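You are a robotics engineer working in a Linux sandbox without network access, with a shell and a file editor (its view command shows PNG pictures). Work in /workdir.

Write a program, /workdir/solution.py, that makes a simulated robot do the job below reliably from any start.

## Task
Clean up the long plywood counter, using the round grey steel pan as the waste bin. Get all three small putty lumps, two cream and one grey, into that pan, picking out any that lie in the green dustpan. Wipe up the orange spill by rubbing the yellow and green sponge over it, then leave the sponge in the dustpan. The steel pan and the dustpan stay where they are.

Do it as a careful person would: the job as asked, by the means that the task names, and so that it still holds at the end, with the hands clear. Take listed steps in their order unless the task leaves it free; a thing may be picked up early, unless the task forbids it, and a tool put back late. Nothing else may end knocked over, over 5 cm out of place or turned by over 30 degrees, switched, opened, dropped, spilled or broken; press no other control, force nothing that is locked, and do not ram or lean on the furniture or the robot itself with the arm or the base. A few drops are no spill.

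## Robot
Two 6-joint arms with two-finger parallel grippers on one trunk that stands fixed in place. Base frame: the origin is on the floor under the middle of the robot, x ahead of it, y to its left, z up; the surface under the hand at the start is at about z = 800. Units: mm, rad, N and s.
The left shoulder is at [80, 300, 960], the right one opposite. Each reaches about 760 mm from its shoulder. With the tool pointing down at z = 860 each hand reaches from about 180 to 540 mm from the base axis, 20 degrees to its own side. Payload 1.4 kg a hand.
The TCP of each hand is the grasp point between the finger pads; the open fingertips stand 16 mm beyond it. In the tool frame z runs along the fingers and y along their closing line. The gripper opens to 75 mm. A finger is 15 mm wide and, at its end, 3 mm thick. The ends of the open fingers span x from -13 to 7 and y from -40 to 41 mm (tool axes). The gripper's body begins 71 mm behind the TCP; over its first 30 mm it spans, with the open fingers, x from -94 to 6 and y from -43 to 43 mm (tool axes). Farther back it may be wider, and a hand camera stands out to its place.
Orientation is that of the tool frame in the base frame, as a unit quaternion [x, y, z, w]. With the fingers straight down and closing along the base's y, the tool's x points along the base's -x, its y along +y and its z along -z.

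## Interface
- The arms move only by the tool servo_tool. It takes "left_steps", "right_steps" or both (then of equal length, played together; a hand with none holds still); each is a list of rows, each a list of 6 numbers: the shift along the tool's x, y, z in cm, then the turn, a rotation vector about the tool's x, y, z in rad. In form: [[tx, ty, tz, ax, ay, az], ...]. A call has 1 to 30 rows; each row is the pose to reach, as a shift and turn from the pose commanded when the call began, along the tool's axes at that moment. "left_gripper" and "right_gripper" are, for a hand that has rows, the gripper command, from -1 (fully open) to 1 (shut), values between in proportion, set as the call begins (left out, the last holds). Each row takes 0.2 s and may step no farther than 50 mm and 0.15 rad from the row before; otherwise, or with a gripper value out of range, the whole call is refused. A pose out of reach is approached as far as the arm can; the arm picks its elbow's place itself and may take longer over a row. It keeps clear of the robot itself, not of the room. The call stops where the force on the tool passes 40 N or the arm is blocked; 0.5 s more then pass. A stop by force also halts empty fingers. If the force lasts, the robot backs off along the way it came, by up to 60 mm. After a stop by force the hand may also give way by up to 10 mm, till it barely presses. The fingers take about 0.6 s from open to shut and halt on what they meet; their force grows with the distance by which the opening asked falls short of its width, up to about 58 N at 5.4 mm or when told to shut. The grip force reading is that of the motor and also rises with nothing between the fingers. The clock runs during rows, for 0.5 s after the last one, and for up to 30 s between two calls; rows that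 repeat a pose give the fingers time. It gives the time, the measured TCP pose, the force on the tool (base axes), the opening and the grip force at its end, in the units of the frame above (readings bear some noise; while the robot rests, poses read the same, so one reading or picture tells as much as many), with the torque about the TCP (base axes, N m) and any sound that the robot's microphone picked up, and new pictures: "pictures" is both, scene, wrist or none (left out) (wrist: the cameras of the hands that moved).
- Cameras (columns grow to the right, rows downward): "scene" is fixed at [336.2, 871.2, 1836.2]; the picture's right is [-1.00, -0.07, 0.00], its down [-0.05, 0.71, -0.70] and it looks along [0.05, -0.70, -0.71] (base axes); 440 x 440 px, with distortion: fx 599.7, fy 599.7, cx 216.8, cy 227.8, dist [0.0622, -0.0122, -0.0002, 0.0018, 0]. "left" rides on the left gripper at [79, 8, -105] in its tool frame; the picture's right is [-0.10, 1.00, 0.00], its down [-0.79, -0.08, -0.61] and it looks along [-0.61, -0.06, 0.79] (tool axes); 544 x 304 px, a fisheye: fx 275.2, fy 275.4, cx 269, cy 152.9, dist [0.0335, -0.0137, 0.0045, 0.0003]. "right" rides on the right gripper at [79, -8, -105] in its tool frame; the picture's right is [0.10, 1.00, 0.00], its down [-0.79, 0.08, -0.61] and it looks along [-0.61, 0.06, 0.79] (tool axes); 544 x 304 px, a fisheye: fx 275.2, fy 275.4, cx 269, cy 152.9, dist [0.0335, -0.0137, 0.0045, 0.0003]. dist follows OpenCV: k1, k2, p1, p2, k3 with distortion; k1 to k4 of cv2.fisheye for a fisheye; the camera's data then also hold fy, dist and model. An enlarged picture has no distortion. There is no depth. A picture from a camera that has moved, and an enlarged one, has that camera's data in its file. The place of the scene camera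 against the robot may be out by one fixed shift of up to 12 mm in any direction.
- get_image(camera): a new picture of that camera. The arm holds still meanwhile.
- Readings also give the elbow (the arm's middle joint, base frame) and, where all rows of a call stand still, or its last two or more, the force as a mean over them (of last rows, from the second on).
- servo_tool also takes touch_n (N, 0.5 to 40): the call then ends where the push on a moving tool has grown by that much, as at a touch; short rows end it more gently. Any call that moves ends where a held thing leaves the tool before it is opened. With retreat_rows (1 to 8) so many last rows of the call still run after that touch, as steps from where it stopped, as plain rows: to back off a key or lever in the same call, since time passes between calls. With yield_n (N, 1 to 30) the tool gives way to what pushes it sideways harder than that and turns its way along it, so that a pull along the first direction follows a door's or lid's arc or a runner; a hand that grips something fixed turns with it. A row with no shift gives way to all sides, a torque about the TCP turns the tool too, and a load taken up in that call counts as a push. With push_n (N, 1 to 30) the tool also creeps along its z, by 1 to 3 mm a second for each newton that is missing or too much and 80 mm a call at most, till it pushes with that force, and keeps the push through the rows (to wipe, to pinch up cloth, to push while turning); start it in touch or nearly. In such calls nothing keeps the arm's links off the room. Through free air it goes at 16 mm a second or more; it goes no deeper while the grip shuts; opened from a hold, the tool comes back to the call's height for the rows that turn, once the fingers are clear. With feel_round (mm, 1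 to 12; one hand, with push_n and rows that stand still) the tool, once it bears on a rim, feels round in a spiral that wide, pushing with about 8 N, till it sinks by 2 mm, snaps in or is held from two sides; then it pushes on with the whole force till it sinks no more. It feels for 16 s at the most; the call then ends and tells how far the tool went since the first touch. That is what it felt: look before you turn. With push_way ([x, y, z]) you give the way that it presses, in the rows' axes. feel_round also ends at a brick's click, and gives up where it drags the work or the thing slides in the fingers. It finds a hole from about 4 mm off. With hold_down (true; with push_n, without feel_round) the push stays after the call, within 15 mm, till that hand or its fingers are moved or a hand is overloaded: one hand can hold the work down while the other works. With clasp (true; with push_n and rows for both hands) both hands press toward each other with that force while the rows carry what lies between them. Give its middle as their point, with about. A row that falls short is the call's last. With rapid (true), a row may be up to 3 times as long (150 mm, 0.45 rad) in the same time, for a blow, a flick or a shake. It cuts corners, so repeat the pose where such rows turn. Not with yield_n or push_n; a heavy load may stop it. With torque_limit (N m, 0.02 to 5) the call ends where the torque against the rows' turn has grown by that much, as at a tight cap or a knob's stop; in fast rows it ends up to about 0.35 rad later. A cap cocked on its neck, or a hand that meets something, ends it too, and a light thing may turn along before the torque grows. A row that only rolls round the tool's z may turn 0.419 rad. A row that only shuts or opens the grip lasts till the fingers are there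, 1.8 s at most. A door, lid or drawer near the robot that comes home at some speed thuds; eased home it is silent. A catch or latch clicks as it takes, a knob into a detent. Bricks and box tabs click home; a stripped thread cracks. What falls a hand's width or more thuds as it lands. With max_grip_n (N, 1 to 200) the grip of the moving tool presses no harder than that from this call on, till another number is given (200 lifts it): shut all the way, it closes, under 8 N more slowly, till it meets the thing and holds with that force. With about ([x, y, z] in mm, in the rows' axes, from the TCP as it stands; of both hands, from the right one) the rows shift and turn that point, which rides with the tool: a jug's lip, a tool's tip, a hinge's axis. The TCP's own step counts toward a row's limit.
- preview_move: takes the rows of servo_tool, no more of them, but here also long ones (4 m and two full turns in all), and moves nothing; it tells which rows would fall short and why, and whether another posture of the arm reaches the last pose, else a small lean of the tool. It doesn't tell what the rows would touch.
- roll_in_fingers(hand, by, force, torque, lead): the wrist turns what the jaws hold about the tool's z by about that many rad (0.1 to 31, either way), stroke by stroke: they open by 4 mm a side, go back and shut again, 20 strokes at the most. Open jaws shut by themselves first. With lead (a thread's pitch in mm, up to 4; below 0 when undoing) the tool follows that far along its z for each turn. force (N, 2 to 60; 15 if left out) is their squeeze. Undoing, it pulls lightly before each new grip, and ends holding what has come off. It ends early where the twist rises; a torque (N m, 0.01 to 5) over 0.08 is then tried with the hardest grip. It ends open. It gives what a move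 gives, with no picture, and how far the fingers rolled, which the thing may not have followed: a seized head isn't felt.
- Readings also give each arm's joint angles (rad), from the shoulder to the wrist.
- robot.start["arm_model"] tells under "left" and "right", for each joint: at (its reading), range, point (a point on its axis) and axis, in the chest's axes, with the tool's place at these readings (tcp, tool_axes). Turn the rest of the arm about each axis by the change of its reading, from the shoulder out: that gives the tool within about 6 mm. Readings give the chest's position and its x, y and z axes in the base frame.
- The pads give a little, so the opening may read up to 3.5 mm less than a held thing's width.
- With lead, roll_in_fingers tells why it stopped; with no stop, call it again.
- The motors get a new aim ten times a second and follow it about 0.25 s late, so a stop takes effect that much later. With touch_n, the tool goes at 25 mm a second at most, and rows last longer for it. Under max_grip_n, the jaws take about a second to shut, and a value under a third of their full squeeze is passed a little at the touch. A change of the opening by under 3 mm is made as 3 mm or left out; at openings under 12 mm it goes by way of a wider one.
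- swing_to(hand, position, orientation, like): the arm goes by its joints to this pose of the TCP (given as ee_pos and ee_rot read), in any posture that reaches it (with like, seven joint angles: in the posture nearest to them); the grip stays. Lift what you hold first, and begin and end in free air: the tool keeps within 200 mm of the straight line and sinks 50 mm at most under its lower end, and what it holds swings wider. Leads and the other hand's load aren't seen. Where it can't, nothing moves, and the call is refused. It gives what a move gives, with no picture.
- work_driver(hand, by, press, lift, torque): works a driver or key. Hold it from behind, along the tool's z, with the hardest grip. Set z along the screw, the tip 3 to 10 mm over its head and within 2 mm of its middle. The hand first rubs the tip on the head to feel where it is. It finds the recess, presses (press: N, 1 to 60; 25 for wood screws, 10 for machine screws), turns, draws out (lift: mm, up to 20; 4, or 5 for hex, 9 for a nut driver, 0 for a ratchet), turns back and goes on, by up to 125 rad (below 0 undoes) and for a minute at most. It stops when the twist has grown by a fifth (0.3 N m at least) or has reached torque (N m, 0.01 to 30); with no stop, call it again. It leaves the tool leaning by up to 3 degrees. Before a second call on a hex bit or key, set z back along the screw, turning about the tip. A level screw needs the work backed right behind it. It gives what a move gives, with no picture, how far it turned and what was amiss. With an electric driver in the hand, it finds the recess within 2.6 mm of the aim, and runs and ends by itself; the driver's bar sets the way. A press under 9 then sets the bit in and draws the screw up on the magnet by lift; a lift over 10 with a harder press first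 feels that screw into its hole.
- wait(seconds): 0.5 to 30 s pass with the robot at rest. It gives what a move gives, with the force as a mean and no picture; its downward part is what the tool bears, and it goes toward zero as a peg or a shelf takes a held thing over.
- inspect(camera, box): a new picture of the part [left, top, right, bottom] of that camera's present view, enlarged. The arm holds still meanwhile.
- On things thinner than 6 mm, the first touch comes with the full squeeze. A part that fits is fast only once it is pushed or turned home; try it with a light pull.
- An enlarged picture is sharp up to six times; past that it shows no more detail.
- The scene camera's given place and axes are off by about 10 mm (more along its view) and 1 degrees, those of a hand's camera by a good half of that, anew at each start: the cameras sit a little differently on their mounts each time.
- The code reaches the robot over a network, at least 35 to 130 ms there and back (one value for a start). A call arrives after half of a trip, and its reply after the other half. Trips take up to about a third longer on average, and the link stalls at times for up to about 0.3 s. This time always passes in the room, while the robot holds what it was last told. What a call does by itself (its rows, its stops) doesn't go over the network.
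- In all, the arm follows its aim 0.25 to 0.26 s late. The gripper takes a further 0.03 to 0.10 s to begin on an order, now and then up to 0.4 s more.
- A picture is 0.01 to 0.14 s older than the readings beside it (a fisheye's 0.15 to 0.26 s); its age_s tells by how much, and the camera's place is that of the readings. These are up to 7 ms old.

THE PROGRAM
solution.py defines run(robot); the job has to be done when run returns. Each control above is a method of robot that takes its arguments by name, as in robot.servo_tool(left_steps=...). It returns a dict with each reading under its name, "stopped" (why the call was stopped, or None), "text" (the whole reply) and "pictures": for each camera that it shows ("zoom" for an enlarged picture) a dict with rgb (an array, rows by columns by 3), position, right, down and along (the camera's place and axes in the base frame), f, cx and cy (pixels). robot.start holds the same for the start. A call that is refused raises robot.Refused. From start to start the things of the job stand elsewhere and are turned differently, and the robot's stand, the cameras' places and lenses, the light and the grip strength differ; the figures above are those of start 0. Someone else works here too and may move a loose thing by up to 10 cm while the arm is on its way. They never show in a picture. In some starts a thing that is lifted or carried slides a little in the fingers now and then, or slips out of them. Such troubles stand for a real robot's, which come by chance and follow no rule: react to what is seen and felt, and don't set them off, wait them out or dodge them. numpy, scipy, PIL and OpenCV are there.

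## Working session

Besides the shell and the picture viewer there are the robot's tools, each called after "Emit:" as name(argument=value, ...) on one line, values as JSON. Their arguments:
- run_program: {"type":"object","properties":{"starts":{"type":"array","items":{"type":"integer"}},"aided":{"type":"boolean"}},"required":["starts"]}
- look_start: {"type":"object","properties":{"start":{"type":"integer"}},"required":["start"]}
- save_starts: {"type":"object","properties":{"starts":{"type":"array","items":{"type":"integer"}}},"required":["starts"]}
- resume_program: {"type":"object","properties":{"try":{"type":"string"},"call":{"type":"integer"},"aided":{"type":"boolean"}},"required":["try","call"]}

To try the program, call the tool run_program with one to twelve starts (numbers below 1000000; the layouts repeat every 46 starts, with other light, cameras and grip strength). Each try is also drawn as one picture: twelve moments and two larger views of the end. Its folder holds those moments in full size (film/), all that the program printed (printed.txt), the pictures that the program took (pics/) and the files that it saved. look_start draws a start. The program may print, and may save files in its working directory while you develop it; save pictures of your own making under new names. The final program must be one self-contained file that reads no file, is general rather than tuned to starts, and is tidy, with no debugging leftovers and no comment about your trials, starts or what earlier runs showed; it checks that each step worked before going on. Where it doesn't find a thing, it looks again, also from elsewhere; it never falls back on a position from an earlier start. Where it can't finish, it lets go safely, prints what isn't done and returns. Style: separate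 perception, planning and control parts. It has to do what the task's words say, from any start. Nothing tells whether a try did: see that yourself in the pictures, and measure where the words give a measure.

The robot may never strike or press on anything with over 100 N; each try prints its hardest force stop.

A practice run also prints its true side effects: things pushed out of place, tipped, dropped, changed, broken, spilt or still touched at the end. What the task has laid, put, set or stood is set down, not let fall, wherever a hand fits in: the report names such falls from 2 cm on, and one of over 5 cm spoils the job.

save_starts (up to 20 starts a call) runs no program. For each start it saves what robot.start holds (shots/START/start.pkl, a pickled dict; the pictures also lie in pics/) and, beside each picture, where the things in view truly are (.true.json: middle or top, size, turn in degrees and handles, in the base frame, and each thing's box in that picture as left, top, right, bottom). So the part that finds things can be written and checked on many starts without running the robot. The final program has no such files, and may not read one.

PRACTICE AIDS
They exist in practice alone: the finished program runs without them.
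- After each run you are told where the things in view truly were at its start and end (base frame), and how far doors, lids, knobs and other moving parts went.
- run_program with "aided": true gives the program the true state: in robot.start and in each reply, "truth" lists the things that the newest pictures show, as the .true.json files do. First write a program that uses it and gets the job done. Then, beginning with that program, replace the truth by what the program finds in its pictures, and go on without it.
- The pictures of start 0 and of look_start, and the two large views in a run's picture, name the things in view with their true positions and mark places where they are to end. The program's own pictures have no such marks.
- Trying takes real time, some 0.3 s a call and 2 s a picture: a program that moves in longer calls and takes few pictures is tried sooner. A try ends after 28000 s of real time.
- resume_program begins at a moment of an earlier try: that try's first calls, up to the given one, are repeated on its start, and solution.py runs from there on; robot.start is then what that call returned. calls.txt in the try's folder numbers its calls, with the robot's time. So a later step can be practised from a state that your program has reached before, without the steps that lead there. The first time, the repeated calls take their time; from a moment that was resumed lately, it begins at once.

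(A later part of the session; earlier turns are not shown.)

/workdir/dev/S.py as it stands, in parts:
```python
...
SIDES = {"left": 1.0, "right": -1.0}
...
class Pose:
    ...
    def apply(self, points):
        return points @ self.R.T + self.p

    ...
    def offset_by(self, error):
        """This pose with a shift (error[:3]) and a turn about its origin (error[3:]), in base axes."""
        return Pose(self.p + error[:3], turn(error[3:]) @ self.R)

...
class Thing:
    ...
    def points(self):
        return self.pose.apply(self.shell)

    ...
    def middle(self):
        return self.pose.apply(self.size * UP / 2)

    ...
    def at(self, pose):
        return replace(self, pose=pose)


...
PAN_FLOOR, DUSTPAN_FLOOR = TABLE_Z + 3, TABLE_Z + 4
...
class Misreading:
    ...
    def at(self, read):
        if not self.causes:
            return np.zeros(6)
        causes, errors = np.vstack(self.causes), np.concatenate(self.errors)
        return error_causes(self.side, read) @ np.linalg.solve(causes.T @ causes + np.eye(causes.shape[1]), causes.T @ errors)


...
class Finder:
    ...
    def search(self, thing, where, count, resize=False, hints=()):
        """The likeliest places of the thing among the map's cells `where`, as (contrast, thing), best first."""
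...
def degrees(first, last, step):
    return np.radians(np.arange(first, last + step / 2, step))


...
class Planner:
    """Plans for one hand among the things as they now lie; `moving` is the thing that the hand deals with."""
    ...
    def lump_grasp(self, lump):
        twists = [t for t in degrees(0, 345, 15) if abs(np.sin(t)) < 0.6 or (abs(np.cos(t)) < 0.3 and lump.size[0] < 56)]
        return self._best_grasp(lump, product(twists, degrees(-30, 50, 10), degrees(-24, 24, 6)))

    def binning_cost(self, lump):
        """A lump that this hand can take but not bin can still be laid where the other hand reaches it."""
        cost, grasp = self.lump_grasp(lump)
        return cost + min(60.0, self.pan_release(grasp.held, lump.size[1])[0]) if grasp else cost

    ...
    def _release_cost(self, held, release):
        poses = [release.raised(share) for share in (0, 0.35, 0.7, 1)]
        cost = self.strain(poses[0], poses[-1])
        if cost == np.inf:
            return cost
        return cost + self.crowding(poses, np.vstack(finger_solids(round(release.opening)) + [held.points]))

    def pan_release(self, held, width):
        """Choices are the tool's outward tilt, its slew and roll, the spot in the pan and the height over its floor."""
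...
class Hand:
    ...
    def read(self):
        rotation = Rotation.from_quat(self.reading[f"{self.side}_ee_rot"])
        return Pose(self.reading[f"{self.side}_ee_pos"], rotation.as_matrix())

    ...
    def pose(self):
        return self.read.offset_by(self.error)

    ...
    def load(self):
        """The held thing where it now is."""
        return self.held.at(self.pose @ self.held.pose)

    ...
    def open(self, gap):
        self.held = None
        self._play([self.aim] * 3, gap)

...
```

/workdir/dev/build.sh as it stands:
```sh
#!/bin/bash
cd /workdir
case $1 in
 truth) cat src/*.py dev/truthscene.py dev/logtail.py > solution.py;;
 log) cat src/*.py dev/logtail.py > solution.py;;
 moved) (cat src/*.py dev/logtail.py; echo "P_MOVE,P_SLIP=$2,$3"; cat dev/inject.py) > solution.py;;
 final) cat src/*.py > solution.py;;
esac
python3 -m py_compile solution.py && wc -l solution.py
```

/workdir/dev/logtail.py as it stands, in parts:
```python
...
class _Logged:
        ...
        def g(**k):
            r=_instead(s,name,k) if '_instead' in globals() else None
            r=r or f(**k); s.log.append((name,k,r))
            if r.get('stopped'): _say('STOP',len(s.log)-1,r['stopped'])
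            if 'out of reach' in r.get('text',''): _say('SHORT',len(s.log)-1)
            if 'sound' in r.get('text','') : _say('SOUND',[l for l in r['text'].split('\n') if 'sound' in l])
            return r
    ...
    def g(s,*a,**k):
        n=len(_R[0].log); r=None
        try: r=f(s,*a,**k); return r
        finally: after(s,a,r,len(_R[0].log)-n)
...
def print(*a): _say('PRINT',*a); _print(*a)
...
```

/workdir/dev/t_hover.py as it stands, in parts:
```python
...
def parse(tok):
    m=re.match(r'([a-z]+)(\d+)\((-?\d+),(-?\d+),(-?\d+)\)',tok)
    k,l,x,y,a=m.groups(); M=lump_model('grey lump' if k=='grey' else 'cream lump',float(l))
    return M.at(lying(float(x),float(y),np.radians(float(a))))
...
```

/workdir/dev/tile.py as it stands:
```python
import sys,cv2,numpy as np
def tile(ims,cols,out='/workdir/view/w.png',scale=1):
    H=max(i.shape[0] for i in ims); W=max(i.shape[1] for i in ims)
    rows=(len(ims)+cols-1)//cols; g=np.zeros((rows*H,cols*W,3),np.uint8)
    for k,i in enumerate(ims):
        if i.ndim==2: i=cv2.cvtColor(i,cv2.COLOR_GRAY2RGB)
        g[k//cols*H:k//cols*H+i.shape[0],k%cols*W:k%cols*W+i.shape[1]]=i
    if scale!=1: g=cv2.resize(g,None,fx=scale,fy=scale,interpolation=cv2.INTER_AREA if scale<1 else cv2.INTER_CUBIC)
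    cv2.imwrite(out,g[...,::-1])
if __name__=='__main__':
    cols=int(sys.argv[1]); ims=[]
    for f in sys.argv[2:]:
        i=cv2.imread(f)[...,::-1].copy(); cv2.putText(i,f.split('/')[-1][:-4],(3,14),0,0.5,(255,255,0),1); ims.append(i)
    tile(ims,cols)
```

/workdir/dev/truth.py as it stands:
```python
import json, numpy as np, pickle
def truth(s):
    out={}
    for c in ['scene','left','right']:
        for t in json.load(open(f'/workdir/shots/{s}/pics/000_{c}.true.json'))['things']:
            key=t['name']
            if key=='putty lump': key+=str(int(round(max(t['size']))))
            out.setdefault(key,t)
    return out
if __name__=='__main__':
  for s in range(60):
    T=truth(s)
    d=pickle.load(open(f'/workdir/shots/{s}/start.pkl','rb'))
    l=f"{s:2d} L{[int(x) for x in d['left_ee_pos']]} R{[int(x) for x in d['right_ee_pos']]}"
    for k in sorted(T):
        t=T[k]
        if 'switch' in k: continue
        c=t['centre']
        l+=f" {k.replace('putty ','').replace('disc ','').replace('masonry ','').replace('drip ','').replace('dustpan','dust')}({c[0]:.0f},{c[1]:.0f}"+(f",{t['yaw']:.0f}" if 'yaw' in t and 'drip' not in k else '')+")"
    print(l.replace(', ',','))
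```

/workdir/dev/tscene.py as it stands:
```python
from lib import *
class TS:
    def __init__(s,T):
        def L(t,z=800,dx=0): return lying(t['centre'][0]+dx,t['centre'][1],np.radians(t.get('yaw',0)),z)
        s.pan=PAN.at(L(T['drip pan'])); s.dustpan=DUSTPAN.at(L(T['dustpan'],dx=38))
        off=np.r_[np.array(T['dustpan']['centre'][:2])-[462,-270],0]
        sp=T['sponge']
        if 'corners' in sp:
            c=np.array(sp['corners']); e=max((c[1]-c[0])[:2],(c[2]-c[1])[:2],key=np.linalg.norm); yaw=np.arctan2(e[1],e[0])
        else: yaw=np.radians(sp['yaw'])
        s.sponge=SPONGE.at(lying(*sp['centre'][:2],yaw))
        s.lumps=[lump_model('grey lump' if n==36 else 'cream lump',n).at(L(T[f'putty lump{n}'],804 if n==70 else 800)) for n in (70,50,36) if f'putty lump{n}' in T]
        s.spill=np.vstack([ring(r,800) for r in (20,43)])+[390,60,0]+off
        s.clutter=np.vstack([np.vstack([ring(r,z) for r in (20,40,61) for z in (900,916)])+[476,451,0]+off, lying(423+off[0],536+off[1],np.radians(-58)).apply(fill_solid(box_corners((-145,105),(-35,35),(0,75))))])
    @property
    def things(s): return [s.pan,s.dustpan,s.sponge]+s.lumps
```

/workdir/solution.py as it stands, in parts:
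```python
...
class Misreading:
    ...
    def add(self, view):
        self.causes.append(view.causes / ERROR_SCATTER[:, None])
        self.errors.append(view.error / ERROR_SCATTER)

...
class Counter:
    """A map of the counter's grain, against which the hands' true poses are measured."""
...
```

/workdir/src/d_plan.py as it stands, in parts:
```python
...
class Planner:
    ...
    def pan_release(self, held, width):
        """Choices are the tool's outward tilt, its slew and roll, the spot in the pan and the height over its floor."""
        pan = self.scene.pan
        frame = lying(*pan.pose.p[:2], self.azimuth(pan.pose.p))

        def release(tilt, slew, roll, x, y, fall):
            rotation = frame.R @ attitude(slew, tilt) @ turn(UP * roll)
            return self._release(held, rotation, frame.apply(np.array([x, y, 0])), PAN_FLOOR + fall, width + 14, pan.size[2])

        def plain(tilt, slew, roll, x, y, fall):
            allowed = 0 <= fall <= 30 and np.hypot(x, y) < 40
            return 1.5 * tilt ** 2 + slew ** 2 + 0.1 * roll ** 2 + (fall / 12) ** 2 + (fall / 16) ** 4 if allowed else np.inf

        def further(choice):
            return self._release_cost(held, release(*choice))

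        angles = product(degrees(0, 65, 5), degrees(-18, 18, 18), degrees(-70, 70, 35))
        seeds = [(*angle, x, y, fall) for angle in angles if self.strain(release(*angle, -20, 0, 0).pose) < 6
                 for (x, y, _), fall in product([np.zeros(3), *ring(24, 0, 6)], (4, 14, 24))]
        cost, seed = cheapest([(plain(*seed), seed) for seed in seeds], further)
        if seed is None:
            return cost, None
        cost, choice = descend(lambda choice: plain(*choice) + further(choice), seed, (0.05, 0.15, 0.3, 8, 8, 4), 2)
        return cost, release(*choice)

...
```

View /workdir/view/w.png

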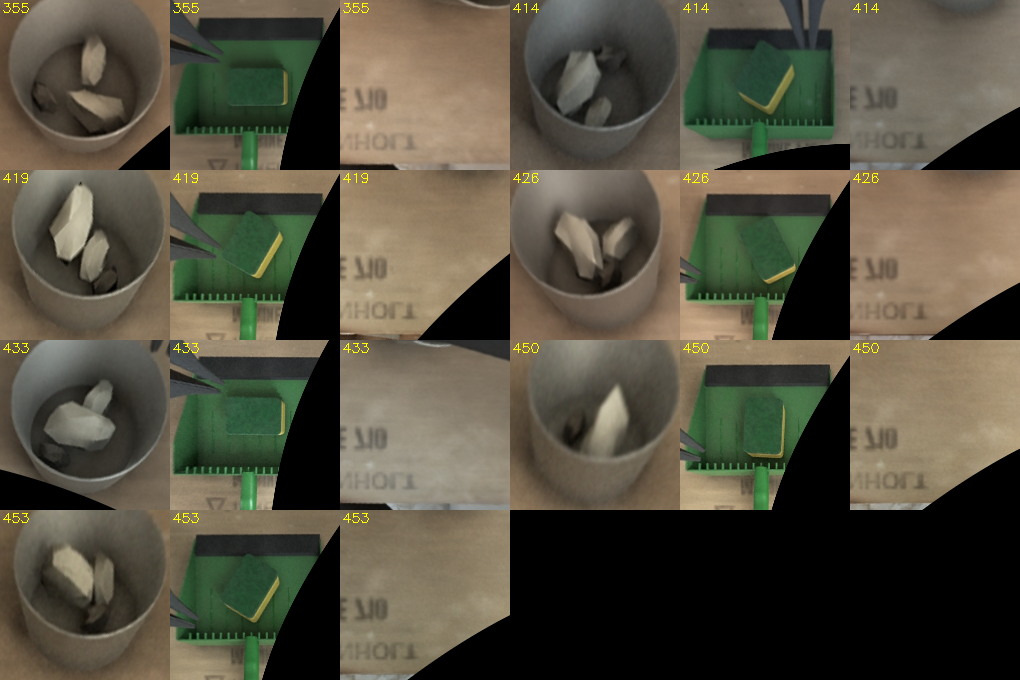

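```bash
cd /workdir/dev; grep -nE "SCENE|SQUEEZE|OPEN|lower|settle" ../runs/036_start414/trace.txt | cut -c1-190 | head -50; echo; grep -nE "#(6[0-9]|7[0-9]|8[0-2]) " ../runs/036_start450/trace.txt | cut -c1-190
```

```text
24:SCENE #44 dust219(546,-272,0) pan138(613,18,0) spon90(393,-42,-171) crea66(546,-272,94) crea47(481,292,-119) grey36(389,183,53) binned 0 spill 330 clutter 6162 []
29:  settle 2 #49 t112 l [388.7 179.8 836.4] lag [-1.6  0.6 -2.5] gap 53.5 miss [0.3 0.2 1. ]
33:  lower 5 #56 t119 l [389.2 179.2 817.7] lag [ -3.9   3.1 -10.6] gap 53.5 miss [-0.2  0.8 -1.2]
34:SQUEEZE #57 t123 l [388.9 178.6 817.8] lag [ -3.6   3.7 -10.7] gap 18.7 17.6
41:  settle 2 #66 t143 l [588.2  29.8 888.7] lag [ 1.5  1.2 -5.9] gap 18.7 miss [-0.8 -0.2 -1.8]
42:  settle 3 #69 t147 l [594.3  28.3 857.5] lag [ 0.1 -1.3 -2.3] gap 18.7 miss [ 0.8 -2.6  4.2]
43:  lower 6 #75 t156 l [602.5  21.4 823.9] lag [ 0.1 -0.7 -2.4] gap 18.7 miss [ 2.2 -0.6  6.3]
44:OPEN #76 t158 l [602.5  21.3 824.4] lag [ 0.1 -0.6 -2.9] gap 32.8
50:  settle 2 #83 t176 l [478.8 288.8 840. ] lag [-0.9  1.1 -4. ] gap 59.6 miss [ 0.9 -0.7  3.2]
53:  lower 2 #87 t180 l [479.9 288.3 820. ] lag [-2.7  0.5 -7.3] gap 59.6 miss [-0.2 -0.2 -1.1]
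54:SQUEEZE #88 t183 l [480.8 288.6 820.1] lag [-3.6  0.2 -7.4] gap 26.5 17.4
61:  settle 1 #96 t204 l [583.1  27.6 887.9] lag [ 1.1 -0.4 -3.5] gap 26.5 miss [0.5 0.8 0.4]
62:  settle 1 #97 t205 l [591.7  25.2 866. ] lag [ 1.2  0.7 -5.2] gap 26.5 miss [ 0.1  1.1 -1.7]
63:  lower 5 #102 t212 l [602.5  24.1 834.7] lag [ 1.7  0.5 -6. ] gap 26.5 miss [-0.4 -0.3 -0.4]
64:OPEN #103 t214 l [603.1  23.1 835.2] lag [ 1.1  1.5 -6.5] gap 40.5
71:  settle 2 #111 t236 r [ 544.3 -268.8  855.6] lag [-1.4  0.  -7.2] gap 70.3 miss [ 0.4 -1.2 -0.1]
74:  lower 9 #122 t247 r [ 544.5 -270.4  825. ] lag [ -3.3  -0.9 -16.7] gap 70.3 miss [ 0.1 -0.1 -1.4]
75:SQUEEZE #123 t250 r [ 542.5 -271.1  823.5] lag [ -1.3  -0.2 -15.2] gap 37.2 17.0
82:  settle 1 #132 t274 r [595.   16.3 899.2] lag [4.3 0.8 1.7] gap 37.2 miss [ 1.1  1.3 -0.3]
83:  settle 2 #134 t277 r [603.2  24.7 878.6] lag [ 0.7  3.5 -0.4] gap 37.2 miss [-0.7  0.5 -2.1]
84:  lower 3 #137 t282 r [610.9  35.7 849.7] lag [ 1.6  1.5 -0.3] gap 37.2 miss [-0.4 -0.9 -1.2]
85:OPEN #138 t284 r [611.   35.7 849.3] lag [1.5 1.5 0.1] gap 51.0
122:SCENE #180 dust219(547,-272,0) pan138(613,18,0) spon90(393,-42,-172) binned 3 spill 399 clutter 6138 []
126:  settle 2 #185 t402 r [390.1 -43.7 858.9] lag [-2.4 -1.7 -6.1] gap 74.8 miss [-1.1 -0.2 -0.4]
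129:  lower 1 #194 t411 r [389.2 -44.4 827.2] lag [-0.9 -2.3 -4.8] gap 74.8 miss [0.4 0.1 0.3]
130:SQUEEZE #195 t415 r [390.4 -44.  826.5] lag [-2.1 -2.7 -4.1] gap 34.2 10.0
179:  settle 2 #252 t530 r [ 546.5 -267.3  899.9] lag [ 0.2  0.3 -5.4] gap 32.8 miss [-0.8  2.2 -1. ]
180:  settle 1 #253 t532 r [ 552.3 -266.   869.6] lag [ 0.3 -1.4 -6.5] gap 32.8 miss [ 0.  -1.7 -1.1]
181:  lower 8 #261 t540 r [ 561.7 -270.8  831.6] lag [ -3.3  -2.  -10.1] gap 32.8 miss [-1.  -0.2 -1.1]
182:OPEN #266 t546 r [ 554.3 -271.2  833.4] lag [2.3 0.1 4. ] gap 74.8
220:SCENE #323 dust219(548,-271,-0) pan138(613,18,0) spon90(563,-271,151) binned 3 spill 0 clutter 6072 []

36:travel #60 t132 l [519.9 -36.2 908.3] lag [-0.4 -1.  -2.6] gap 18.6 err [0.6 5.3 1. ] [ 0.8  0.4 -0.4]
37:  look #62 0.88 [-0.1  6.3  0.4] [ 1.2  0.8 -0.1]
38:AGAIN #62 pan138(688,-3,0) -> pan138(690,-2,0) 0.75
39:travel #63 t138 l [656.3  12.1 908.3] lag [ 1.2  1.9 -5.2] gap 18.6 err [-1.4  5.5 -0.8] [ 1.   0.5 -0.2]
40:  look #65 0.62 [-2.5  4.2 -2.9] [ 1.1  0.9 -0.7]
41:  settle 2 #67 t142 l [664.8  10.  890.1] lag [ 3.   2.5 -4.3] gap 18.6 miss [-2.   1.4 -0.3]
42:  settle 1 #68 t143 l [669.9   8.2 866.3] lag [ 4.5  1.6 -2. ] gap 18.6 miss [ 1.5 -0.9  2.3]
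43:  lower 5 #73 t149 l [679.4   3.2 830.7] lag [2.  1.6 2.9] gap 18.6 miss [ 2.7 -1.  11.4]
44:OPEN #74 t151 l [678.9   3.1 830.2] lag [2.5 1.7 3.4] gap 32.5
45:follow #75 t153 l [675.9   5.1 854.9] lag [-0.3  0.1 11.1] gap 32.5 miss [-0.3  0.1 11.1]
46:follow #76 t155 l [654.4  14.2 901.7] lag [-0.1  1.3  9.3] gap 32.5 miss [-0.1  1.3  9.3]
47:travel #78 t164 l [556.7 289.5 863.2] lag [1.7 3.3 6.7] gap 60.6 err [-0.7  0.8  2.2] [ 0.4  0.8 -0.5]
48:  look #80 0.84 [-1.9 -3.5  1.3] [ 0.3  0.9 -0.7]
49:AGAIN #80 crea48(560,294,81) -> crea48(560,295,81) 0.88
50:  settle 2 #82 t168 l [558.9 295.  846.7] lag [ 0.5  1.1 -0. ] gap 60.6 miss [-0.4 -1.3 -2.1]
```

```bash
cd /workdir/dev; cat t_rel.py; cat data.py; ls
```

```text
from lib import *
for run in sys.argv[1:]:
    T=open(run+'/trace.txt').read(); W=pickle.load(open(run+'/views.pkl','rb'))
    m=re.findall(r'OPEN #(\d+) \S+ (\w) \[(.*?)\]',T)[-1]; n=int(m[0]); side={'l':'left','r':'right'}[m[1]]
    w=[w for w in W if w['call']<n][-1]
    if not w['held'] or w['held'][0]!='sponge': continue
    r=pickle.load(open(run+'/log.pkl','rb'))[n][2]; H=Pose(r[side+'_ee_pos'],Rotation.from_quat(r[side+'_ee_rot']).as_matrix()).offset_by(w['error'])
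    P=H.apply(w['held'][1]); c=(P.max(0)+P.min(0))/2; ax=np.linalg.svd(P-P.mean(0),full_matrices=False)[2][0]
    x,y,a=map(float,re.findall(r'SCENE.*spon90\((-?\d+),(-?\d+),(-?\d+)\)',T)[-1])
    d=np.array([x,y,0])-c*[1,1,0]
    print(run[8:],side[0],'shift along/across',round(d@np.cross(H.R[:,1],UP)),round(d@H.R[:,1]),'turn',round((a-np.degrees(np.arctan2(ax[1],ax[0]))+90)%180-90),'tilt',round(np.degrees(np.arccos(-H.R[2,2]))),'low',round(P[:,2].min()-804),flush=True)
from lib import *
def _key(t): return t['name']+(str(min((36,50,70),key=lambda n:abs(n-max(t['size'])))) if t['name']=='putty lump' else '')
def load(run):
    """Views as the run made them; each has .call, .truth (dict) and .held."""
    L=pickle.load(open(run+'/log.pkl','rb')); W=pickle.load(open(run+'/views.pkl','rb'))
    T={}
    try:
        for t in truth_list(start_of(run)%46): T[_key(t)]=t
    except Exception: pass
    for n,k,r in L[::-1]:
        for t in r.get('truth',[]): T[_key(t)]=t
    at=[]
    for n,k,r in L:
        for t in r.get('truth',[]): T[_key(t)]=t
        at.append(dict(T))
    V=[]; LENS={}
    for w in W:
        p=L[w['call']][2]['pictures'][w['side']]
        lens=LENS.setdefault(w['side'],None) or Lens(p); LENS[w['side']]=lens
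        v=View(w['side'],p['rgb'],Eye(lens,Pose(*w['mount']),w['gap'],[w['held'][1]] if w['held'] else []),Pose(*w['read']),w['error']); v.rgb=p['rgb']
        v.call,v.truth,v.held,v.gap=w['call'],at[w['call']],w['held'],w['gap']; V.append(v)
    return V
def truth_list(s):
    import json
    out=[]
    for f in glob.glob(f'/workdir/shots/{s}/pics/*.true.json'):
        d=json.load(open(f)); out+= d if isinstance(d,list) else d.get('things',[])
    return out
def true_thing(T,k):
    t=T[k]; c=t['centre']
    if k=='sponge':
        q=np.array(t['corners']); e=max((q[1]-q[0])[:2],(q[2]-q[1])[:2],key=np.linalg.norm); return SPONGE.at(lying(c[0],c[1],np.arctan2(e[1],e[0]),c[2]-16))
    y=np.radians(t.get('yaw',0))
    if k=='drip pan': return PAN.at(lying(c[0],c[1]))
    if k=='dustpan': return DUSTPAN.at(lying(c[0],c[1],y)@Pose([38,0,0],np.eye(3)))
    n=int(k[-2:]); return lump_model('grey lump' if n==36 else 'cream lump',n).at(lying(c[0],c[1],y,t['foot_top_z'][0]))
def draw(v,things,col=(255,0,255),im=None):
    im=v.rgb.copy() if im is None else im
    for t in things:
        for s in t.solids:
            cv2.polylines(im,[cv2.convexHull(np.round(v.project(t.pose.apply(s))).astype(np.int32))],True,col,1)
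    return im
def save(ims,cols,name='w'):
    from PIL import Image
    ims=[np.dstack([i]*3) if i.ndim==2 else i for i in ims]
    ims=[(np.clip(i,0,1)*255).astype(np.uint8) if i.dtype!=np.uint8 else i for i in ims]
    while len(ims)%cols: ims.append(np.zeros_like(ims[0]))
    Image.fromarray(np.vstack([np.hstack(ims[i:i+cols]) for i in range(0,len(ims),cols)])).save(f'/workdir/view/{name}.png')
KEYS=['dustpan','drip pan','sponge','putty lump70','putty lump50','putty lump36']
def counter_of(run,V):
    import os,copy
    f=run+'/counter.pkl'
    if not os.path.exists(f):
        E=[v.error.copy() for v in V[:14]]; C=Counter(V[:14])
        for v,e in zip(V,E): v.error=e
        pickle.dump(C.__dict__,open(f,'wb'))
    C=Counter.__new__(Counter); C.__dict__=pickle.load(open(f,'rb')); return C
S.py
again.py
base.py
boxpose.py
build.sh
calls.py
cam.py
chroma.py
data.py
e1.py
e2.py
e3.py
e4.py
e5.py
e6.py
endview.py
err.pkl
inject.py
lib.py
locate.py
logtail.py
map.pkl
mkcache.py
moves.py
odd.py
p3a.py
p3b.py
p3c.py
par.sh
probe0.py
probe1.py
probe2.py
probe3.py
sheet.py
sheetw.py
shift.py
show.py
snaps.py
startviews.py
t_abs.py
t_ba.py
t_clut.py
t_clut2.py
t_col.py
t_col2.py
t_col3.py
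t_desc.py
t_drift.py
t_drift2.py
t_edge.py
t_err.py
t_err2.py
t_fall.py
t_find.py
t_flat.py
t_flat2.py
t_g.py
t_gap.py
t_grey.py
t_grey2.py
t_grey3.py
t_grey4.py
t_grey5.py
t_grey6.py
t_grip.py
t_h2.py
t_hang.py
t_hover.py
t_hover2.py
t_lag.py
t_leak.py
t_loc.py
t_loc2.py
t_mark.py
t_mem.py
t_mnt.py
t_ov.py
t_pan.py
t_plan.py
t_plan2.py
t_plan3.py
t_rel.py
t_res.py
t_res2.py
t_scene.py
t_shape.py
t_sp.py
t_sp2.py
t_x.py
tile.py
tips.py
tmap.py
tmap2.py
truth.py
truthscene.py
tscene.py
```

```bash
cd /workdir/dev; cat t_fall.py; echo ------; cat t_pan.py; echo -----; cat lib.py; cat show.py
```

```text
from tscene import *
for s in map(int,sys.argv[1:]):
    try: sc=TS(truth(s))
    except KeyError as e: print(s,'missing',e); continue
    if np.linalg.norm(sc.pan.pose.p[:2]-[60,-300])<640 and np.linalg.norm(sc.pan.pose.p[:2]-[60,300])<640: continue
    out=[]; L=sc.lumps; sc.lumps=[]
    for lump in L:
        o=[]
        for side in SIDES:
            P=Planner(side,np.zeros(6),sc,lump); c,g=P.lump_grasp(lump)
            if g is None:
                l2=lump.at(lying(450,0,np.pi/2)); c,g=P.lump_grasp(l2); tag='~'
            else: tag=''
            cr,r=P.pan_release(g.held,lump.size[1]) if g else (0,None)
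            o.append(f'{side[0]}{tag}'+(f'{r.pose.apply(g.held.points)[:,2].min()-803:.0f}/{cr:.0f}' if r else 'X'))
        out.append(f'{lump.size[0]:.0f}: '+' '.join(o))
    print(s,sc.pan.pose.p[:2],*out,sep=' | ',flush=True)
------
from data import *
run=sys.argv[1]
V=load(run); C=counter_of(run,V); sc=Scene(C)
i=next(i for i,v in enumerate(V) if v.held and v.held[0]=='sponge')-2
for W in (V[:14],V[i-12:i]):
    sc.dustpan=sc._find(W,DUSTPAN,[])
    F=sc._finder(W,PAN,[sc.dustpan]); R=F.search(PAN,sc.area,3)
    print([(round(c,2),t.pose.p[:2].round(),[ (j,round(w,2)) for j,w,_,_ in F._sights(t)]) for c,t in R], true_thing(W[-1].truth,'drip pan').pose.p)
save([draw(v,[t for c,t in R]) for v in W],3)
-----
import sys,pickle,glob,time,re; sys.path.insert(0,'/workdir/dev')
import numpy as np
np.set_printoptions(precision=1,suppress=True,linewidth=220)
src=''.join(open(f).read() for f in sorted(glob.glob('/workdir/src/*.py')))
open('/workdir/dev/S.py','w').write(src)
from S import *
SPONGE,SPONGE_ON_EDGE=SPONGES
from tile import tile
from truth import truth
def start_of(run): return int(run.rstrip('/').split('start')[-1])
def raw_views(run,upto=99):
    L=pickle.load(open(run+'/log.pkl','rb')); d=L[0][2]; V=[]
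    for h in SIDES:
        p=d['pictures'][h]; lens=Lens(p); given=Pose(d[h+'_ee_pos'],Rotation.from_quat(d[h+'_ee_rot']).as_matrix()).inverse()@camera_pose(p)
        pics=[]
        for n,k,r in L:
            if h+'_finger_gap' in r: gap=r[h+'_finger_gap']
            if h in r.get('pictures',{}): pics.append((r['pictures'][h],gap))
        pics=pics[:upto]
        m=calibrate_mount(lens,given,[p for p,g in pics[:2]])
        if m is None: print('MOUNT FAIL',run,h); m=given
        for p,g in pics:
            v=View(h,p['rgb'],lens,m,camera_pose(p)@given.inverse(),np.zeros(6),g); v.pic=p; V.append(v)
    return V
SURVEYS=sorted(glob.glob('/workdir/runs/00[78]_start*'),key=start_of)
from data import *
# show.py run calls... : the views with the scene as the last SCENE line before them had it
run=sys.argv[1]; calls=list(map(int,sys.argv[2:])); V=load(run); T=open(run+'/trace.txt').read().split('\n')
def parse(tok):
    m=re.match(r'([a-z]+)(\d+)\((-?\d+),(-?\d+),(-?\d+)\)',tok)
    if not m: return None
    k,l,x,y,a=m.groups(); M={'dust':DUSTPAN,'pan':PAN,'spon':SPONGE}.get(k) or lump_model('grey lump' if k=='grey' else 'cream lump',float(l))
    return M.at(lying(float(x),float(y),np.radians(float(a))))
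ims=[]
for c in calls:
    v=min(V,key=lambda v:abs(v.call-c)); sc=[]
    for l in T:
        if l.startswith('SCENE') and (int(l.split()[1][1:])<=c or not sc): sc=[t for t in map(parse,l.split()) if t]
    im=draw(v,sc)
    for l in T:
        if l.startswith(f'AGAIN #{v.call} ') and parse(l.split()[4]): draw(v,[parse(l.split()[4])],(0,255,255),im)
    im[~v.open]=(im[~v.open]*.6+[0,0,60]).astype(np.uint8)
    cv2.putText(im,f'{v.call} {v.side} {v.hand.p.round()}',(3,14),0,.5,(255,255,0),1); ims.append(im)
save(ims,3 if len(ims)>4 else 2)
```

```bash
cd /workdir/dev; cat > t_fall2.py <<'EOF'
from lib import *
for run in sys.argv[1:]:
    T=open(run+'/trace.txt').read(); W=pickle.load(open(run+'/views.pkl','rb')); L=pickle.load(open(run+'/log.pkl','rb')); o=[]
    pan=np.array(eval(re.search(r'SCENE.*pan138(\(.*?\))',T)[1]))[:2]
    for m in re.finditer(r'lower \d+ #\d+ .*miss \[(.*)\]\nOPEN #(\d+) \S+ (\w)',T):
        n=int(m[2]); side={'l':'left','r':'right'}[m[3]]
        w=[w for w in W if w['call']<n][-1]
        if not w['held'] or w['held'][0]=='sponge': continue
        r=L[n][2]; H=Pose(r[side+'_ee_pos'],Rotation.from_quat(r[side+'_ee_rot']).as_matrix()).offset_by(w['error'])
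        P=H.apply(w['held'][1]); low=P[:,2].min()-803
        o.append(f"{side[0]} d{np.linalg.norm(pan-[60,300*SIDES[side]]):.0f} tilt{np.degrees(np.arccos(-H.R[2,2])):.0f} low{low:3.0f} plan{low+float(m[1].split()[-1]):3.0f}")
    print(run[8:],' | '.join(o),flush=True)
EOF
python3 t_fall2.py ../runs/030_* ../runs/031_* ../runs/033_* ../runs/036_*
```

```text
030_start315 l d643 tilt45 low  2 plan 10 | l d643 tilt47 low 11 plan 10 | r d667 tilt56 low 12 plan  9
030_start330 l d594 tilt36 low  3 plan  3 | l d594 tilt34 low 15 plan 16 | r d554 tilt35 low 18 plan  5
030_start333 l d612 tilt39 low  6 plan  6 | l d612 tilt35 low 15 plan 15 | r d640 tilt52 low  9 plan  9
030_start339 l d586 tilt35 low  1 plan  2 | l d586 tilt42 low  6 plan  5 | r d593 tilt44 low  3 plan  4
030_start340 r d562 tilt29 low  0 plan -1 | l d640 tilt50 low 11 plan 10 | r d562 tilt32 low  4 plan  4
030_start342 l d588 tilt34 low  3 plan -1 | l d588 tilt35 low 17 plan  4 | r d614 tilt46 low 20 plan  4
030_start343 l d585 tilt29 low  7 plan  1 | l d585 tilt34 low  1 plan -2 | r d613 tilt46 low 18 plan  3
031_start340 r d562 tilt29 low  4 plan  0 | r d562 tilt36 low  7 plan 10 | r d562 tilt34 low  8 plan  3
031_start350 l d557 tilt23 low  5 plan  1 | l d557 tilt37 low  4 plan  6 | r d535 tilt26 low 18 plan  4
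031_start352 l d635 tilt44 low 10 plan  9 | l d635 tilt49 low 14 plan 15 | r d632 tilt42 low 20 plan  8
031_start353 l d653 tilt45 low 11 plan 11 | l d653 tilt47 low 14 plan 13 | r d704 tilt58 low 24 plan 23
031_start355 l d518 tilt19 low  1 plan -2 | l d518 tilt16 low  7 plan  6 | r d601 tilt40 low 21 plan  4
031_start357 r d607 tilt32 low  2 plan  1 | l d644 tilt48 low 17 plan 16 | r d607 tilt37 low  5 plan  2
031_start359 l d654 tilt45 low 10 plan 11 | l d654 tilt45 low 11 plan 12 | r d607 tilt43 low 17 plan  1
033_start324 l d600 tilt29 low  3 plan  1 | l d600 tilt43 low  8 plan  8 | r d587 tilt32 low 14 plan  8
033_start354 l d700 tilt56 low 17 plan 19 | l d700 tilt59 low 23 plan 23 | r d711 tilt62 low 17 plan 16
033_start355 l d518 tilt18 low  4 plan  0 | l d518 tilt15 low  6 plan  5 | r d600 tilt37 low 15 plan  5
033_start362 l d629 tilt40 low 10 plan  9 | l d629 tilt39 low  4 plan  5 | r d698 tilt57 low 13 plan 14
033_start366 l d583 tilt30 low  3 plan  2 | l d583 tilt27 low 13 plan 12 | r d629 tilt53 low 15 plan  9
033_start367 l d608 tilt37 low  5 plan  6 | l d608 tilt36 low  7 plan  5 | r d567 tilt48 low 17 plan  3
033_start376 l d594 tilt35 low  5 plan  4 | l d594 tilt42 low  6 plan  5 | r d555 tilt30 low  7 plan -6
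036_start355 l d518 tilt17 low  0 plan -2 | l d518 tilt26 low -0 plan -4 | r d600 tilt38 low 11 plan 12
036_start414 l d621 tilt38 low  1 plan  8 | l d621 tilt40 low 11 plan 10 | r d638 tilt55 low 15 plan 14
036_start419 l d624 tilt39 low  7 plan  7 | l d624 tilt39 low 13 plan  4 | r d663 tilt62 low 18 plan 12
036_start426 l d636 tilt43 low 10 plan 11 | l d636 tilt49 low 16 plan  5 | r d642 tilt50 low  3 plan  4
036_start433 l d498 tilt7 low -1 plan -2 | l d498 tilt20 low  3 plan  1 | r d638 tilt44 low 15 plan 17
036_start450 l d697 tilt53 low  5 plan 16 | l d697 tilt55 low 16 plan 15 | r d695 tilt54 low 16 plan 14
036_start453 l d643 tilt45 low 12 plan 11 | l d643 tilt51 low 16 plan  9 | r d667 tilt57 low 18 plan 13
```

```bash
cd /workdir/dev; cat tscene.py; cat par.sh; cat t_plan3.py
```

```text
from lib import *
class TS:
    def __init__(s,T):
        def L(t,z=800,dx=0): return lying(t['centre'][0]+dx,t['centre'][1],np.radians(t.get('yaw',0)),z)
        s.pan=PAN.at(L(T['drip pan'])); s.dustpan=DUSTPAN.at(L(T['dustpan'],dx=38))
        off=np.r_[np.array(T['dustpan']['centre'][:2])-[462,-270],0]
        sp=T['sponge']
        if 'corners' in sp:
            c=np.array(sp['corners']); e=max((c[1]-c[0])[:2],(c[2]-c[1])[:2],key=np.linalg.norm); yaw=np.arctan2(e[1],e[0])
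        else: yaw=np.radians(sp['yaw'])
        s.sponge=SPONGE.at(lying(*sp['centre'][:2],yaw))
        s.lumps=[lump_model('grey lump' if n==36 else 'cream lump',n).at(L(T[f'putty lump{n}'],804 if n==70 else 800)) for n in (70,50,36) if f'putty lump{n}' in T]
        s.spill=np.vstack([ring(r,800) for r in (20,43)])+[390,60,0]+off
        s.clutter=np.vstack([np.vstack([ring(r,z) for r in (20,40,61) for z in (900,916)])+[476,451,0]+off, lying(423+off[0],536+off[1],np.radians(-58)).apply(fill_solid(box_corners((-145,105),(-35,35),(0,75))))])
    @property
    def things(s): return [s.pan,s.dustpan,s.sponge]+s.lumps
#!/bin/bash
# par.sh script runs...
s=$1; shift; n=$(( ($#+1)/2 )); python3 -c "import lib"
python3 $s "${@:1:$n}" > /tmp/a.txt 2>&1 & sleep 1; python3 $s "${@:$((n+1))}" > /tmp/b.txt 2>&1; wait; cat /tmp/a.txt /tmp/b.txt
from tscene import *
import S
def ang(R): return f'p{np.degrees(np.arcsin(R[2,0])):.0f} l{np.degrees(np.arcsin(R[2,1])):.0f}'
d0=S.degrees
for s in map(int,sys.argv[1:]):
    try: sc=TS(truth(s))
    except KeyError as e: print(s,'missing',e); continue
    sc.lumps=[]; out=[]
    for tip,lean in ((8,0),):
        S.TIP_HEIGHT['sponge']=tip; S.degrees=lambda a,b,c:(d0(-lean,lean,lean or 1) if (a,b,c)==(-8,8,8) else d0(a,b,c))
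        P=Planner('right',np.zeros(6),sc,sc.sponge); c,g=P.sponge_grasp(sc.sponge,True)
        if g is None: out.append('NOSPONGE'); continue
        cw,w=P.strokes(g.held); cd,r=P.dustpan_release(g.held)
        out.append(f'{c-cw-cd:.1f}+{cw:.1f}+{cd:.1f} {ang(g.pose.R)}')
    print(s,*out,sep=' | ',flush=True)
```

```bash
cd /workdir/dev; cat > t_drop.py <<'EOF'
from tscene import *
import S
def seq(s):
    sc=TS(truth(s)); out=[]
    for lump in sorted(sc.lumps,key=lambda l:l.size[0]):
        t=time.time()
        side=min(SIDES,key=lambda side:Planner(side,np.zeros(6),sc,lump).binning_cost(lump))
        P=Planner(side,np.zeros(6),sc,lump); c,g=P.lump_grasp(lump)
        cr,r=P.pan_release(g.held,lump.size[1])
        if r is None: out.append('X'); continue
        laid=g.held.at(r.pose@g.held.pose); sc.lumps=[l for l in sc.lumps if l is not lump]+[laid]
        low=laid.points[:,2].min()-803; drop=laid.middle[2]-803-lump.size[2]/2
        out.append(f'{lump.size[0]:.0f}{side[0]} low{low:3.0f} drop{drop:3.0f} c{P._release_cost(g.held,r):4.1f}')
    print(s,*out,sep=' | ',flush=True)
for s in map(int,sys.argv[1:]):
    try: seq(s)
    except KeyError as e: print(s,'missing',e)
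EOF
time ./par.sh t_drop.py 0 5 10 12 13 19 22 31 32 33 34 36 39 41 42 43 1 2 3 4
```

```text
0 | 36l low  7 drop 12 c 0.3 | 50l low 13 drop 16 c 4.0 | 70r low  6 drop 20 c 5.0
5 | 36l low  9 drop  9 c 0.4 | 50l low 14 drop 14 c 4.3 | 70r low 14 drop 22 c 5.1
10 | 36l low  5 drop  8 c 0.1 | 50l low  3 drop  5 c 3.9 | 70r low 16 drop 31 c 2.0
12 | 36l low  8 drop 17 c 0.2 | 50l low  8 drop 16 c 5.3 | 70r low  8 drop 21 c 4.6
13 | 36l low 18 drop 26 c 2.5 | 50l low 16 drop 23 c 8.5 | 70r low 12 drop 28 c 5.7
19 | 36l low  0 drop  2 c 0.0 | 50l low  2 drop  8 c 0.0 | 70r low 13 drop 25 c 0.6
22 | 36l low 18 drop 23 c 3.5 | 50l low 19 drop 21 c 9.4 | 70r low  4 drop 17 c 5.3
31 | 36l low 11 drop 17 c 1.0 | 50l low 14 drop 18 c 5.1 | 70r low 15 drop 31 c 5.9
32 | 36l low 18 drop 24 c 4.6 | 50l low 18 drop 20 c11.0 | 70r low 20 drop 37 c 4.0
33 | 36l low  0 drop  2 c 0.0 | 50l low  4 drop 11 c 0.4 | 70r low 13 drop 25 c 0.3
34 | 36l low 19 drop 22 c 4.9 | 50l low 21 drop 25 c 7.6 | 70r low 24 drop 31 c16.2
36 | 36l low 18 drop 26 c 3.4 | 50l low 15 drop 28 c 6.7 | 70r low 14 drop 30 c 5.9
39 | 36l low 11 drop 17 c 0.5 | 50l low 14 drop 15 c 5.4 | 70r low 10 drop 25 c 5.4
41 | 36r low 13 drop 13 c 1.1 | 50l low 14 drop 24 c 6.0 | 70r low  8 drop 21 c 5.8
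42 | 36l low 17 drop 23 c 3.0 | 50r low 14 drop 16 c 5.6 | 70r low  4 drop 19 c 5.8
43 | 36l low 18 drop 27 c 3.0 | 50l low 19 drop 21 c 8.3 | 70r low 14 drop 30 c 7.2
1 | 36r low 10 drop 10 c 0.6 | 50l low 14 drop 28 c 2.0 | 70r low  7 drop 21 c 4.2
2 | 36l low  4 drop  8 c 0.0 | 50l low  3 drop  6 c 3.9 | 70r low  4 drop 14 c 4.1
3 | 36r low  2 drop  8 c 0.0 | 50l low 17 drop 24 c 1.7 | 70r low  2 drop 14 c 4.1
4 | 36l low  1 drop  4 c 0.0 | 50l low 16 drop 20 c 1.4 | 70r low  5 drop 18 c 4.0
real	4m2.950s
user	7m26.539s
sys	0m0.205s
```

```bash
cd /workdir; cp -r src /tmp/src_bak_036; python3 - <<'EOF'
p='src/d_plan.py'; s=open(p).read()
old=s[s.index("        def plain(tilt, slew, roll, x, y, fall):"):s.index("        angles = product(degrees(0, 65, 5)")]
new='''        def plain(tilt, slew, roll, x, y, fall):
            allowed = 0 <= fall <= 30 and np.hypot(x, y) < 40
            return 1.5 * tilt ** 2 + slew ** 2 + 0.1 * roll ** 2 + (fall / 12) ** 2 + (fall / 21) ** 4 if allowed else np.inf

        def further(choice):
            option = release(*choice)
            drop = option.pose.apply(held.middle)[2] - held.size[2] / 2 - PAN_FLOOR
            return self._release_cost(held, option) + max(0, drop ** 4 - choice[-1] ** 4) / 21 ** 4

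'''
open(p,'w').write(s.replace(old,new))
EOF
cd dev; time ./par.sh t_drop.py 0 5 10 12 13 19 22 31 32 33 34 36 39 41 42 43 1 2 3 4
```

```text
0 | 36l low  7 drop 12 c 0.3 | 50l low 13 drop 16 c 4.0 | 70r low  5 drop 19 c 5.0
5 | 36l low  9 drop  9 c 0.4 | 50l low 14 drop 14 c 4.4 | 70r low 14 drop 20 c 6.0
10 | 36l low  5 drop  8 c 0.1 | 50l low  3 drop  5 c 3.9 | 70r low 14 drop 29 c 3.1
12 | 36l low  6 drop 15 c 0.5 | 50l low 17 drop 24 c 2.0 | 70r low  4 drop 18 c 5.4
13 | 36l low 17 drop 25 c 3.0 | 50l low 14 drop 20 c 9.3 | 70r low 11 drop 26 c 6.3
19 | 36l low  0 drop  2 c 0.0 | 50l low  1 drop  7 c 0.0 | 70r low  8 drop 21 c 3.9
22 | 36l low 19 drop 24 c 2.9 | 50l low 20 drop 22 c 8.9 | 70r low  6 drop 19 c 5.2
31 | 36l low 10 drop 16 c 1.2 | 50l low 13 drop 17 c 5.1 | 70r low 16 drop 31 c 4.5
32 | 36l low 19 drop 26 c 4.2 | 50l low 24 drop 26 c 7.0 | 70r low 12 drop 29 c10.7
33 | 36l low  0 drop  2 c 0.0 | 50l low  4 drop  7 c 0.7 | 70r low  3 drop 13 c 4.3
34 | 36l low 22 drop 25 c 2.9 | 50l low 24 drop 28 c 6.3 | 70r low 25 drop 32 c14.5
36 | 36l low 18 drop 26 c 3.4 | 50l low 13 drop 26 c 7.5 | 70r low 10 drop 25 c 7.9
39 | 36l low 10 drop 16 c 0.7 | 50l low 12 drop 14 c 5.7 | 70r low  8 drop 23 c 6.4
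41 | 36r low 14 drop 14 c 0.8 | 50r low 14 drop 16 c 5.8 | 70r low  6 drop 19 c 6.0
42 | 36l low 18 drop 24 c 2.5 | 50r low 10 drop 12 c 6.3 | 70r low  6 drop 19 c 4.8
43 | 36l low 17 drop 26 c 3.3 | 50l low 22 drop 24 c 6.7 | 70r low 14 drop 30 c 7.4
1 | 36r low 11 drop 11 c 0.4 | 50l low  6 drop 21 c 1.9 | 70r low  4 drop 16 c 4.7
2 | 36l low  4 drop  8 c 0.0 | 50l low  3 drop  6 c 3.9 | 70r low  4 drop 14 c 4.1
3 | 36r low  2 drop  8 c 0.0 | 50l low 17 drop 23 c 1.8 | 70r low  4 drop 15 c 4.5
4 | 36l low  1 drop  4 c 0.0 | 50l low 17 drop 20 c 1.0 | 70r low  6 drop 19 c 3.8
real	4m38.982s
user	8m48.929s
sys	0m0.264s
```

```bash
cd /workdir; cp /tmp/src_bak_036/*.py src/; dev/build.sh final; awk 'length>120{print FILENAME":"FNR": "length}' src/*.py | wc -l; awk 'length>120{print FILENAME":"FNR":"$0}' src/*.py; python3 - <<'EOF'
import ast,re,collections
src=open('/workdir/solution.py').read(); t=ast.parse(src)
names=collections.Counter(re.findall(r'[A-Za-z_]\w*',src))
d=set()
for n in ast.walk(t):
    if isinstance(n,(ast.FunctionDef,ast.ClassDef)): d.add(n.name)
    elif isinstance(n,ast.Name) and isinstance(n.ctx,ast.Store): d.add(n.id)
    elif isinstance(n,ast.Attribute) and isinstance(n.ctx,ast.Store): d.add(n.attr)
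    elif isinstance(n,ast.alias): d.add(n.asname or n.name)
    elif isinstance(n,ast.arg): d.add(n.arg)
print('used once:',[x for x in d if names[x]<2])
for f in ast.walk(t):
    if isinstance(f,ast.FunctionDef):
        loads={n.id for n in ast.walk(f) if isinstance(n,ast.Name) and isinstance(n.ctx,ast.Load)}
        st={n.id for n in ast.walk(f) if isinstance(n,ast.Name) and isinstance(n.ctx,ast.Store)}|{a.arg for a in f.args.args}
        u=st-loads-{'_','self'}
        if u: print(f.name,u)
EOF
```

```text
1640 solution.py
31
src/a_geometry.py:155:    return [fill_solid(np.array([(x, sign * (gap / 2 + out), z) for x, z, thick in outline for out in (0, thick)]), spacing)
src/a_geometry.py:160:HAND_CAMERA = fill_solid(np.vstack([box_corners((66, 91), (-20, 20), (-125, -98)), box_corners([0], [0], (-140, -110))]), 16.0)
src/a_geometry.py:210:    block = fill_solid(np.vstack([box_corners((-x, x), (-y, y), (0, height)) for x, y in ((45, width / 2 - 5), (40, width / 2))]))
src/b_vision.py:183:    """The hand's error at this pose for a typical amount of each cause: offsets of the joints, the stand and the mount."""
src/b_vision.py:186:        return np.column_stack([pose_for(side, joints).error_to(pose_for(side, joints + step)) for step in 0.02 * np.eye(6)])
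src/b_vision.py:213:        return error_causes(self.side, read) @ np.linalg.solve(causes.T @ causes + np.eye(causes.shape[1]), causes.T @ errors)
src/c_scene.py:112:        seeds = [seed @ centre @ lying(0, 0, angle, 0) @ centre.inverse() for seed in self._seeds(thing, where)[:count] for angle in turns]
src/c_scene.py:122:        mean, weight = laid_out(self.views, [image.mean(-1) for image in self.tints], self.usable, TABLE_Z + 0.6 * thing.size[2])
src/c_scene.py:129:            summed, total = (cv2.filter2D(image, -1, kernel, borderType=cv2.BORDER_CONSTANT) for image in (mean * weight, weight))
src/c_scene.py:141:        return [lying(*MAP[cell][:2], yaws[best[cell]], thing.pose.p[2]) for cell in sorted(map(tuple, peaks), key=lambda cell: -response[cell])]
src/c_scene.py:144:        """For each view that shows the thing: its index, a weight, the tints on each of its faces and those round it."""
src/c_scene.py:155:        """How well the thing stands out all round where it is put: about 1 at best, 0 where it is not or does not show."""
src/c_scene.py:163:        """Whether it is a mere mark on the counter: then the views agree better at the counter's level than above it."""
src/c_scene.py:171:                grain, seen = self.views[i].sample(patch + thing.pose.p + UP * height, self.views[i].grain, self.usable[i])
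src/c_scene.py:204:    """Points that fill whatever else is on the counter: the places where no view shows bare wood, and thin black things."""
src/c_scene.py:212:        foreign, seen = (values.reshape(full.shape) for values in view.sample(flat, blur(tint(view, "not wood") * ~backdrop, 1.0), mask))
src/c_scene.py:219:    parts = [voxels[box][labels[box] == i + 1] for i, box in enumerate(ndimage.find_objects(labels)) if box[2].start == 0]
src/c_scene.py:224:    """The map's cells that are stained orange: the largest patch or, where a spill was seen earlier, any trace of that."""
src/c_scene.py:267:        known.update({kind: sum(lump.kind == kind for lump in self.lumps) >= self.lumps_out(kind) for kind in self.LUMPS})
src/c_scene.py:317:        """The thing as this view shows it: where it was, unless it shows much better nearby; None if it does not show."""
src/d_plan.py:59:        self.fixed = Obstacles([scene.clutter if scene else NOTHING] + [thing.points for thing in others if "lump" not in thing.kind])
src/d_plan.py:105:            return cost if cost == np.inf else cost + self.crowding(poses, np.vstack(finger_solids(round(grasp.opening))))
src/d_plan.py:110:        twists = [t for t in degrees(0, 345, 15) if abs(np.sin(t)) < 0.6 or (abs(np.cos(t)) < 0.3 and lump.size[0] < 56)]
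src/d_plan.py:152:            return self._release(held, rotation, frame.apply(np.array([x, y, 0])), PAN_FLOOR + fall, width + 14, pan.size[2])
src/d_plan.py:156:            return 1.5 * tilt ** 2 + slew ** 2 + 0.1 * roll ** 2 + (fall / 12) ** 2 + (fall / 16) ** 4 if allowed else np.inf
src/d_plan.py:171:        """The thing flat on one of the (cost, spot)s, or with its near end a little raised where the hand needs the room."""
src/d_plan.py:181:        spots = [((ahead / 30) ** 2, dustpan.pose.apply(np.array([ahead, 0, DUSTPAN_FLOOR - TABLE_Z]))) for ahead in (0, 15, 30)]
src/d_plan.py:187:        taken = np.vstack([scene.clutter, scene.spill] + [thing.pose.apply(part) for thing in scene.things for part in thing.solids + [thing.shell]])
src/d_plan.py:239:        """Aims along the joints' straight way, the arm raised where the body (in tool axes) would come near something."""
src/e_control.py:128:        """Go straight along the way in short steps that also work off the drift to the side; ends where it is held up."""
src/f_job.py:160:        """The fingers barely open wider than the sponge, which can catch on one: rise straight, and look that it stays."""
used once: ['__matmul__', '__post_init__', 'run']
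```

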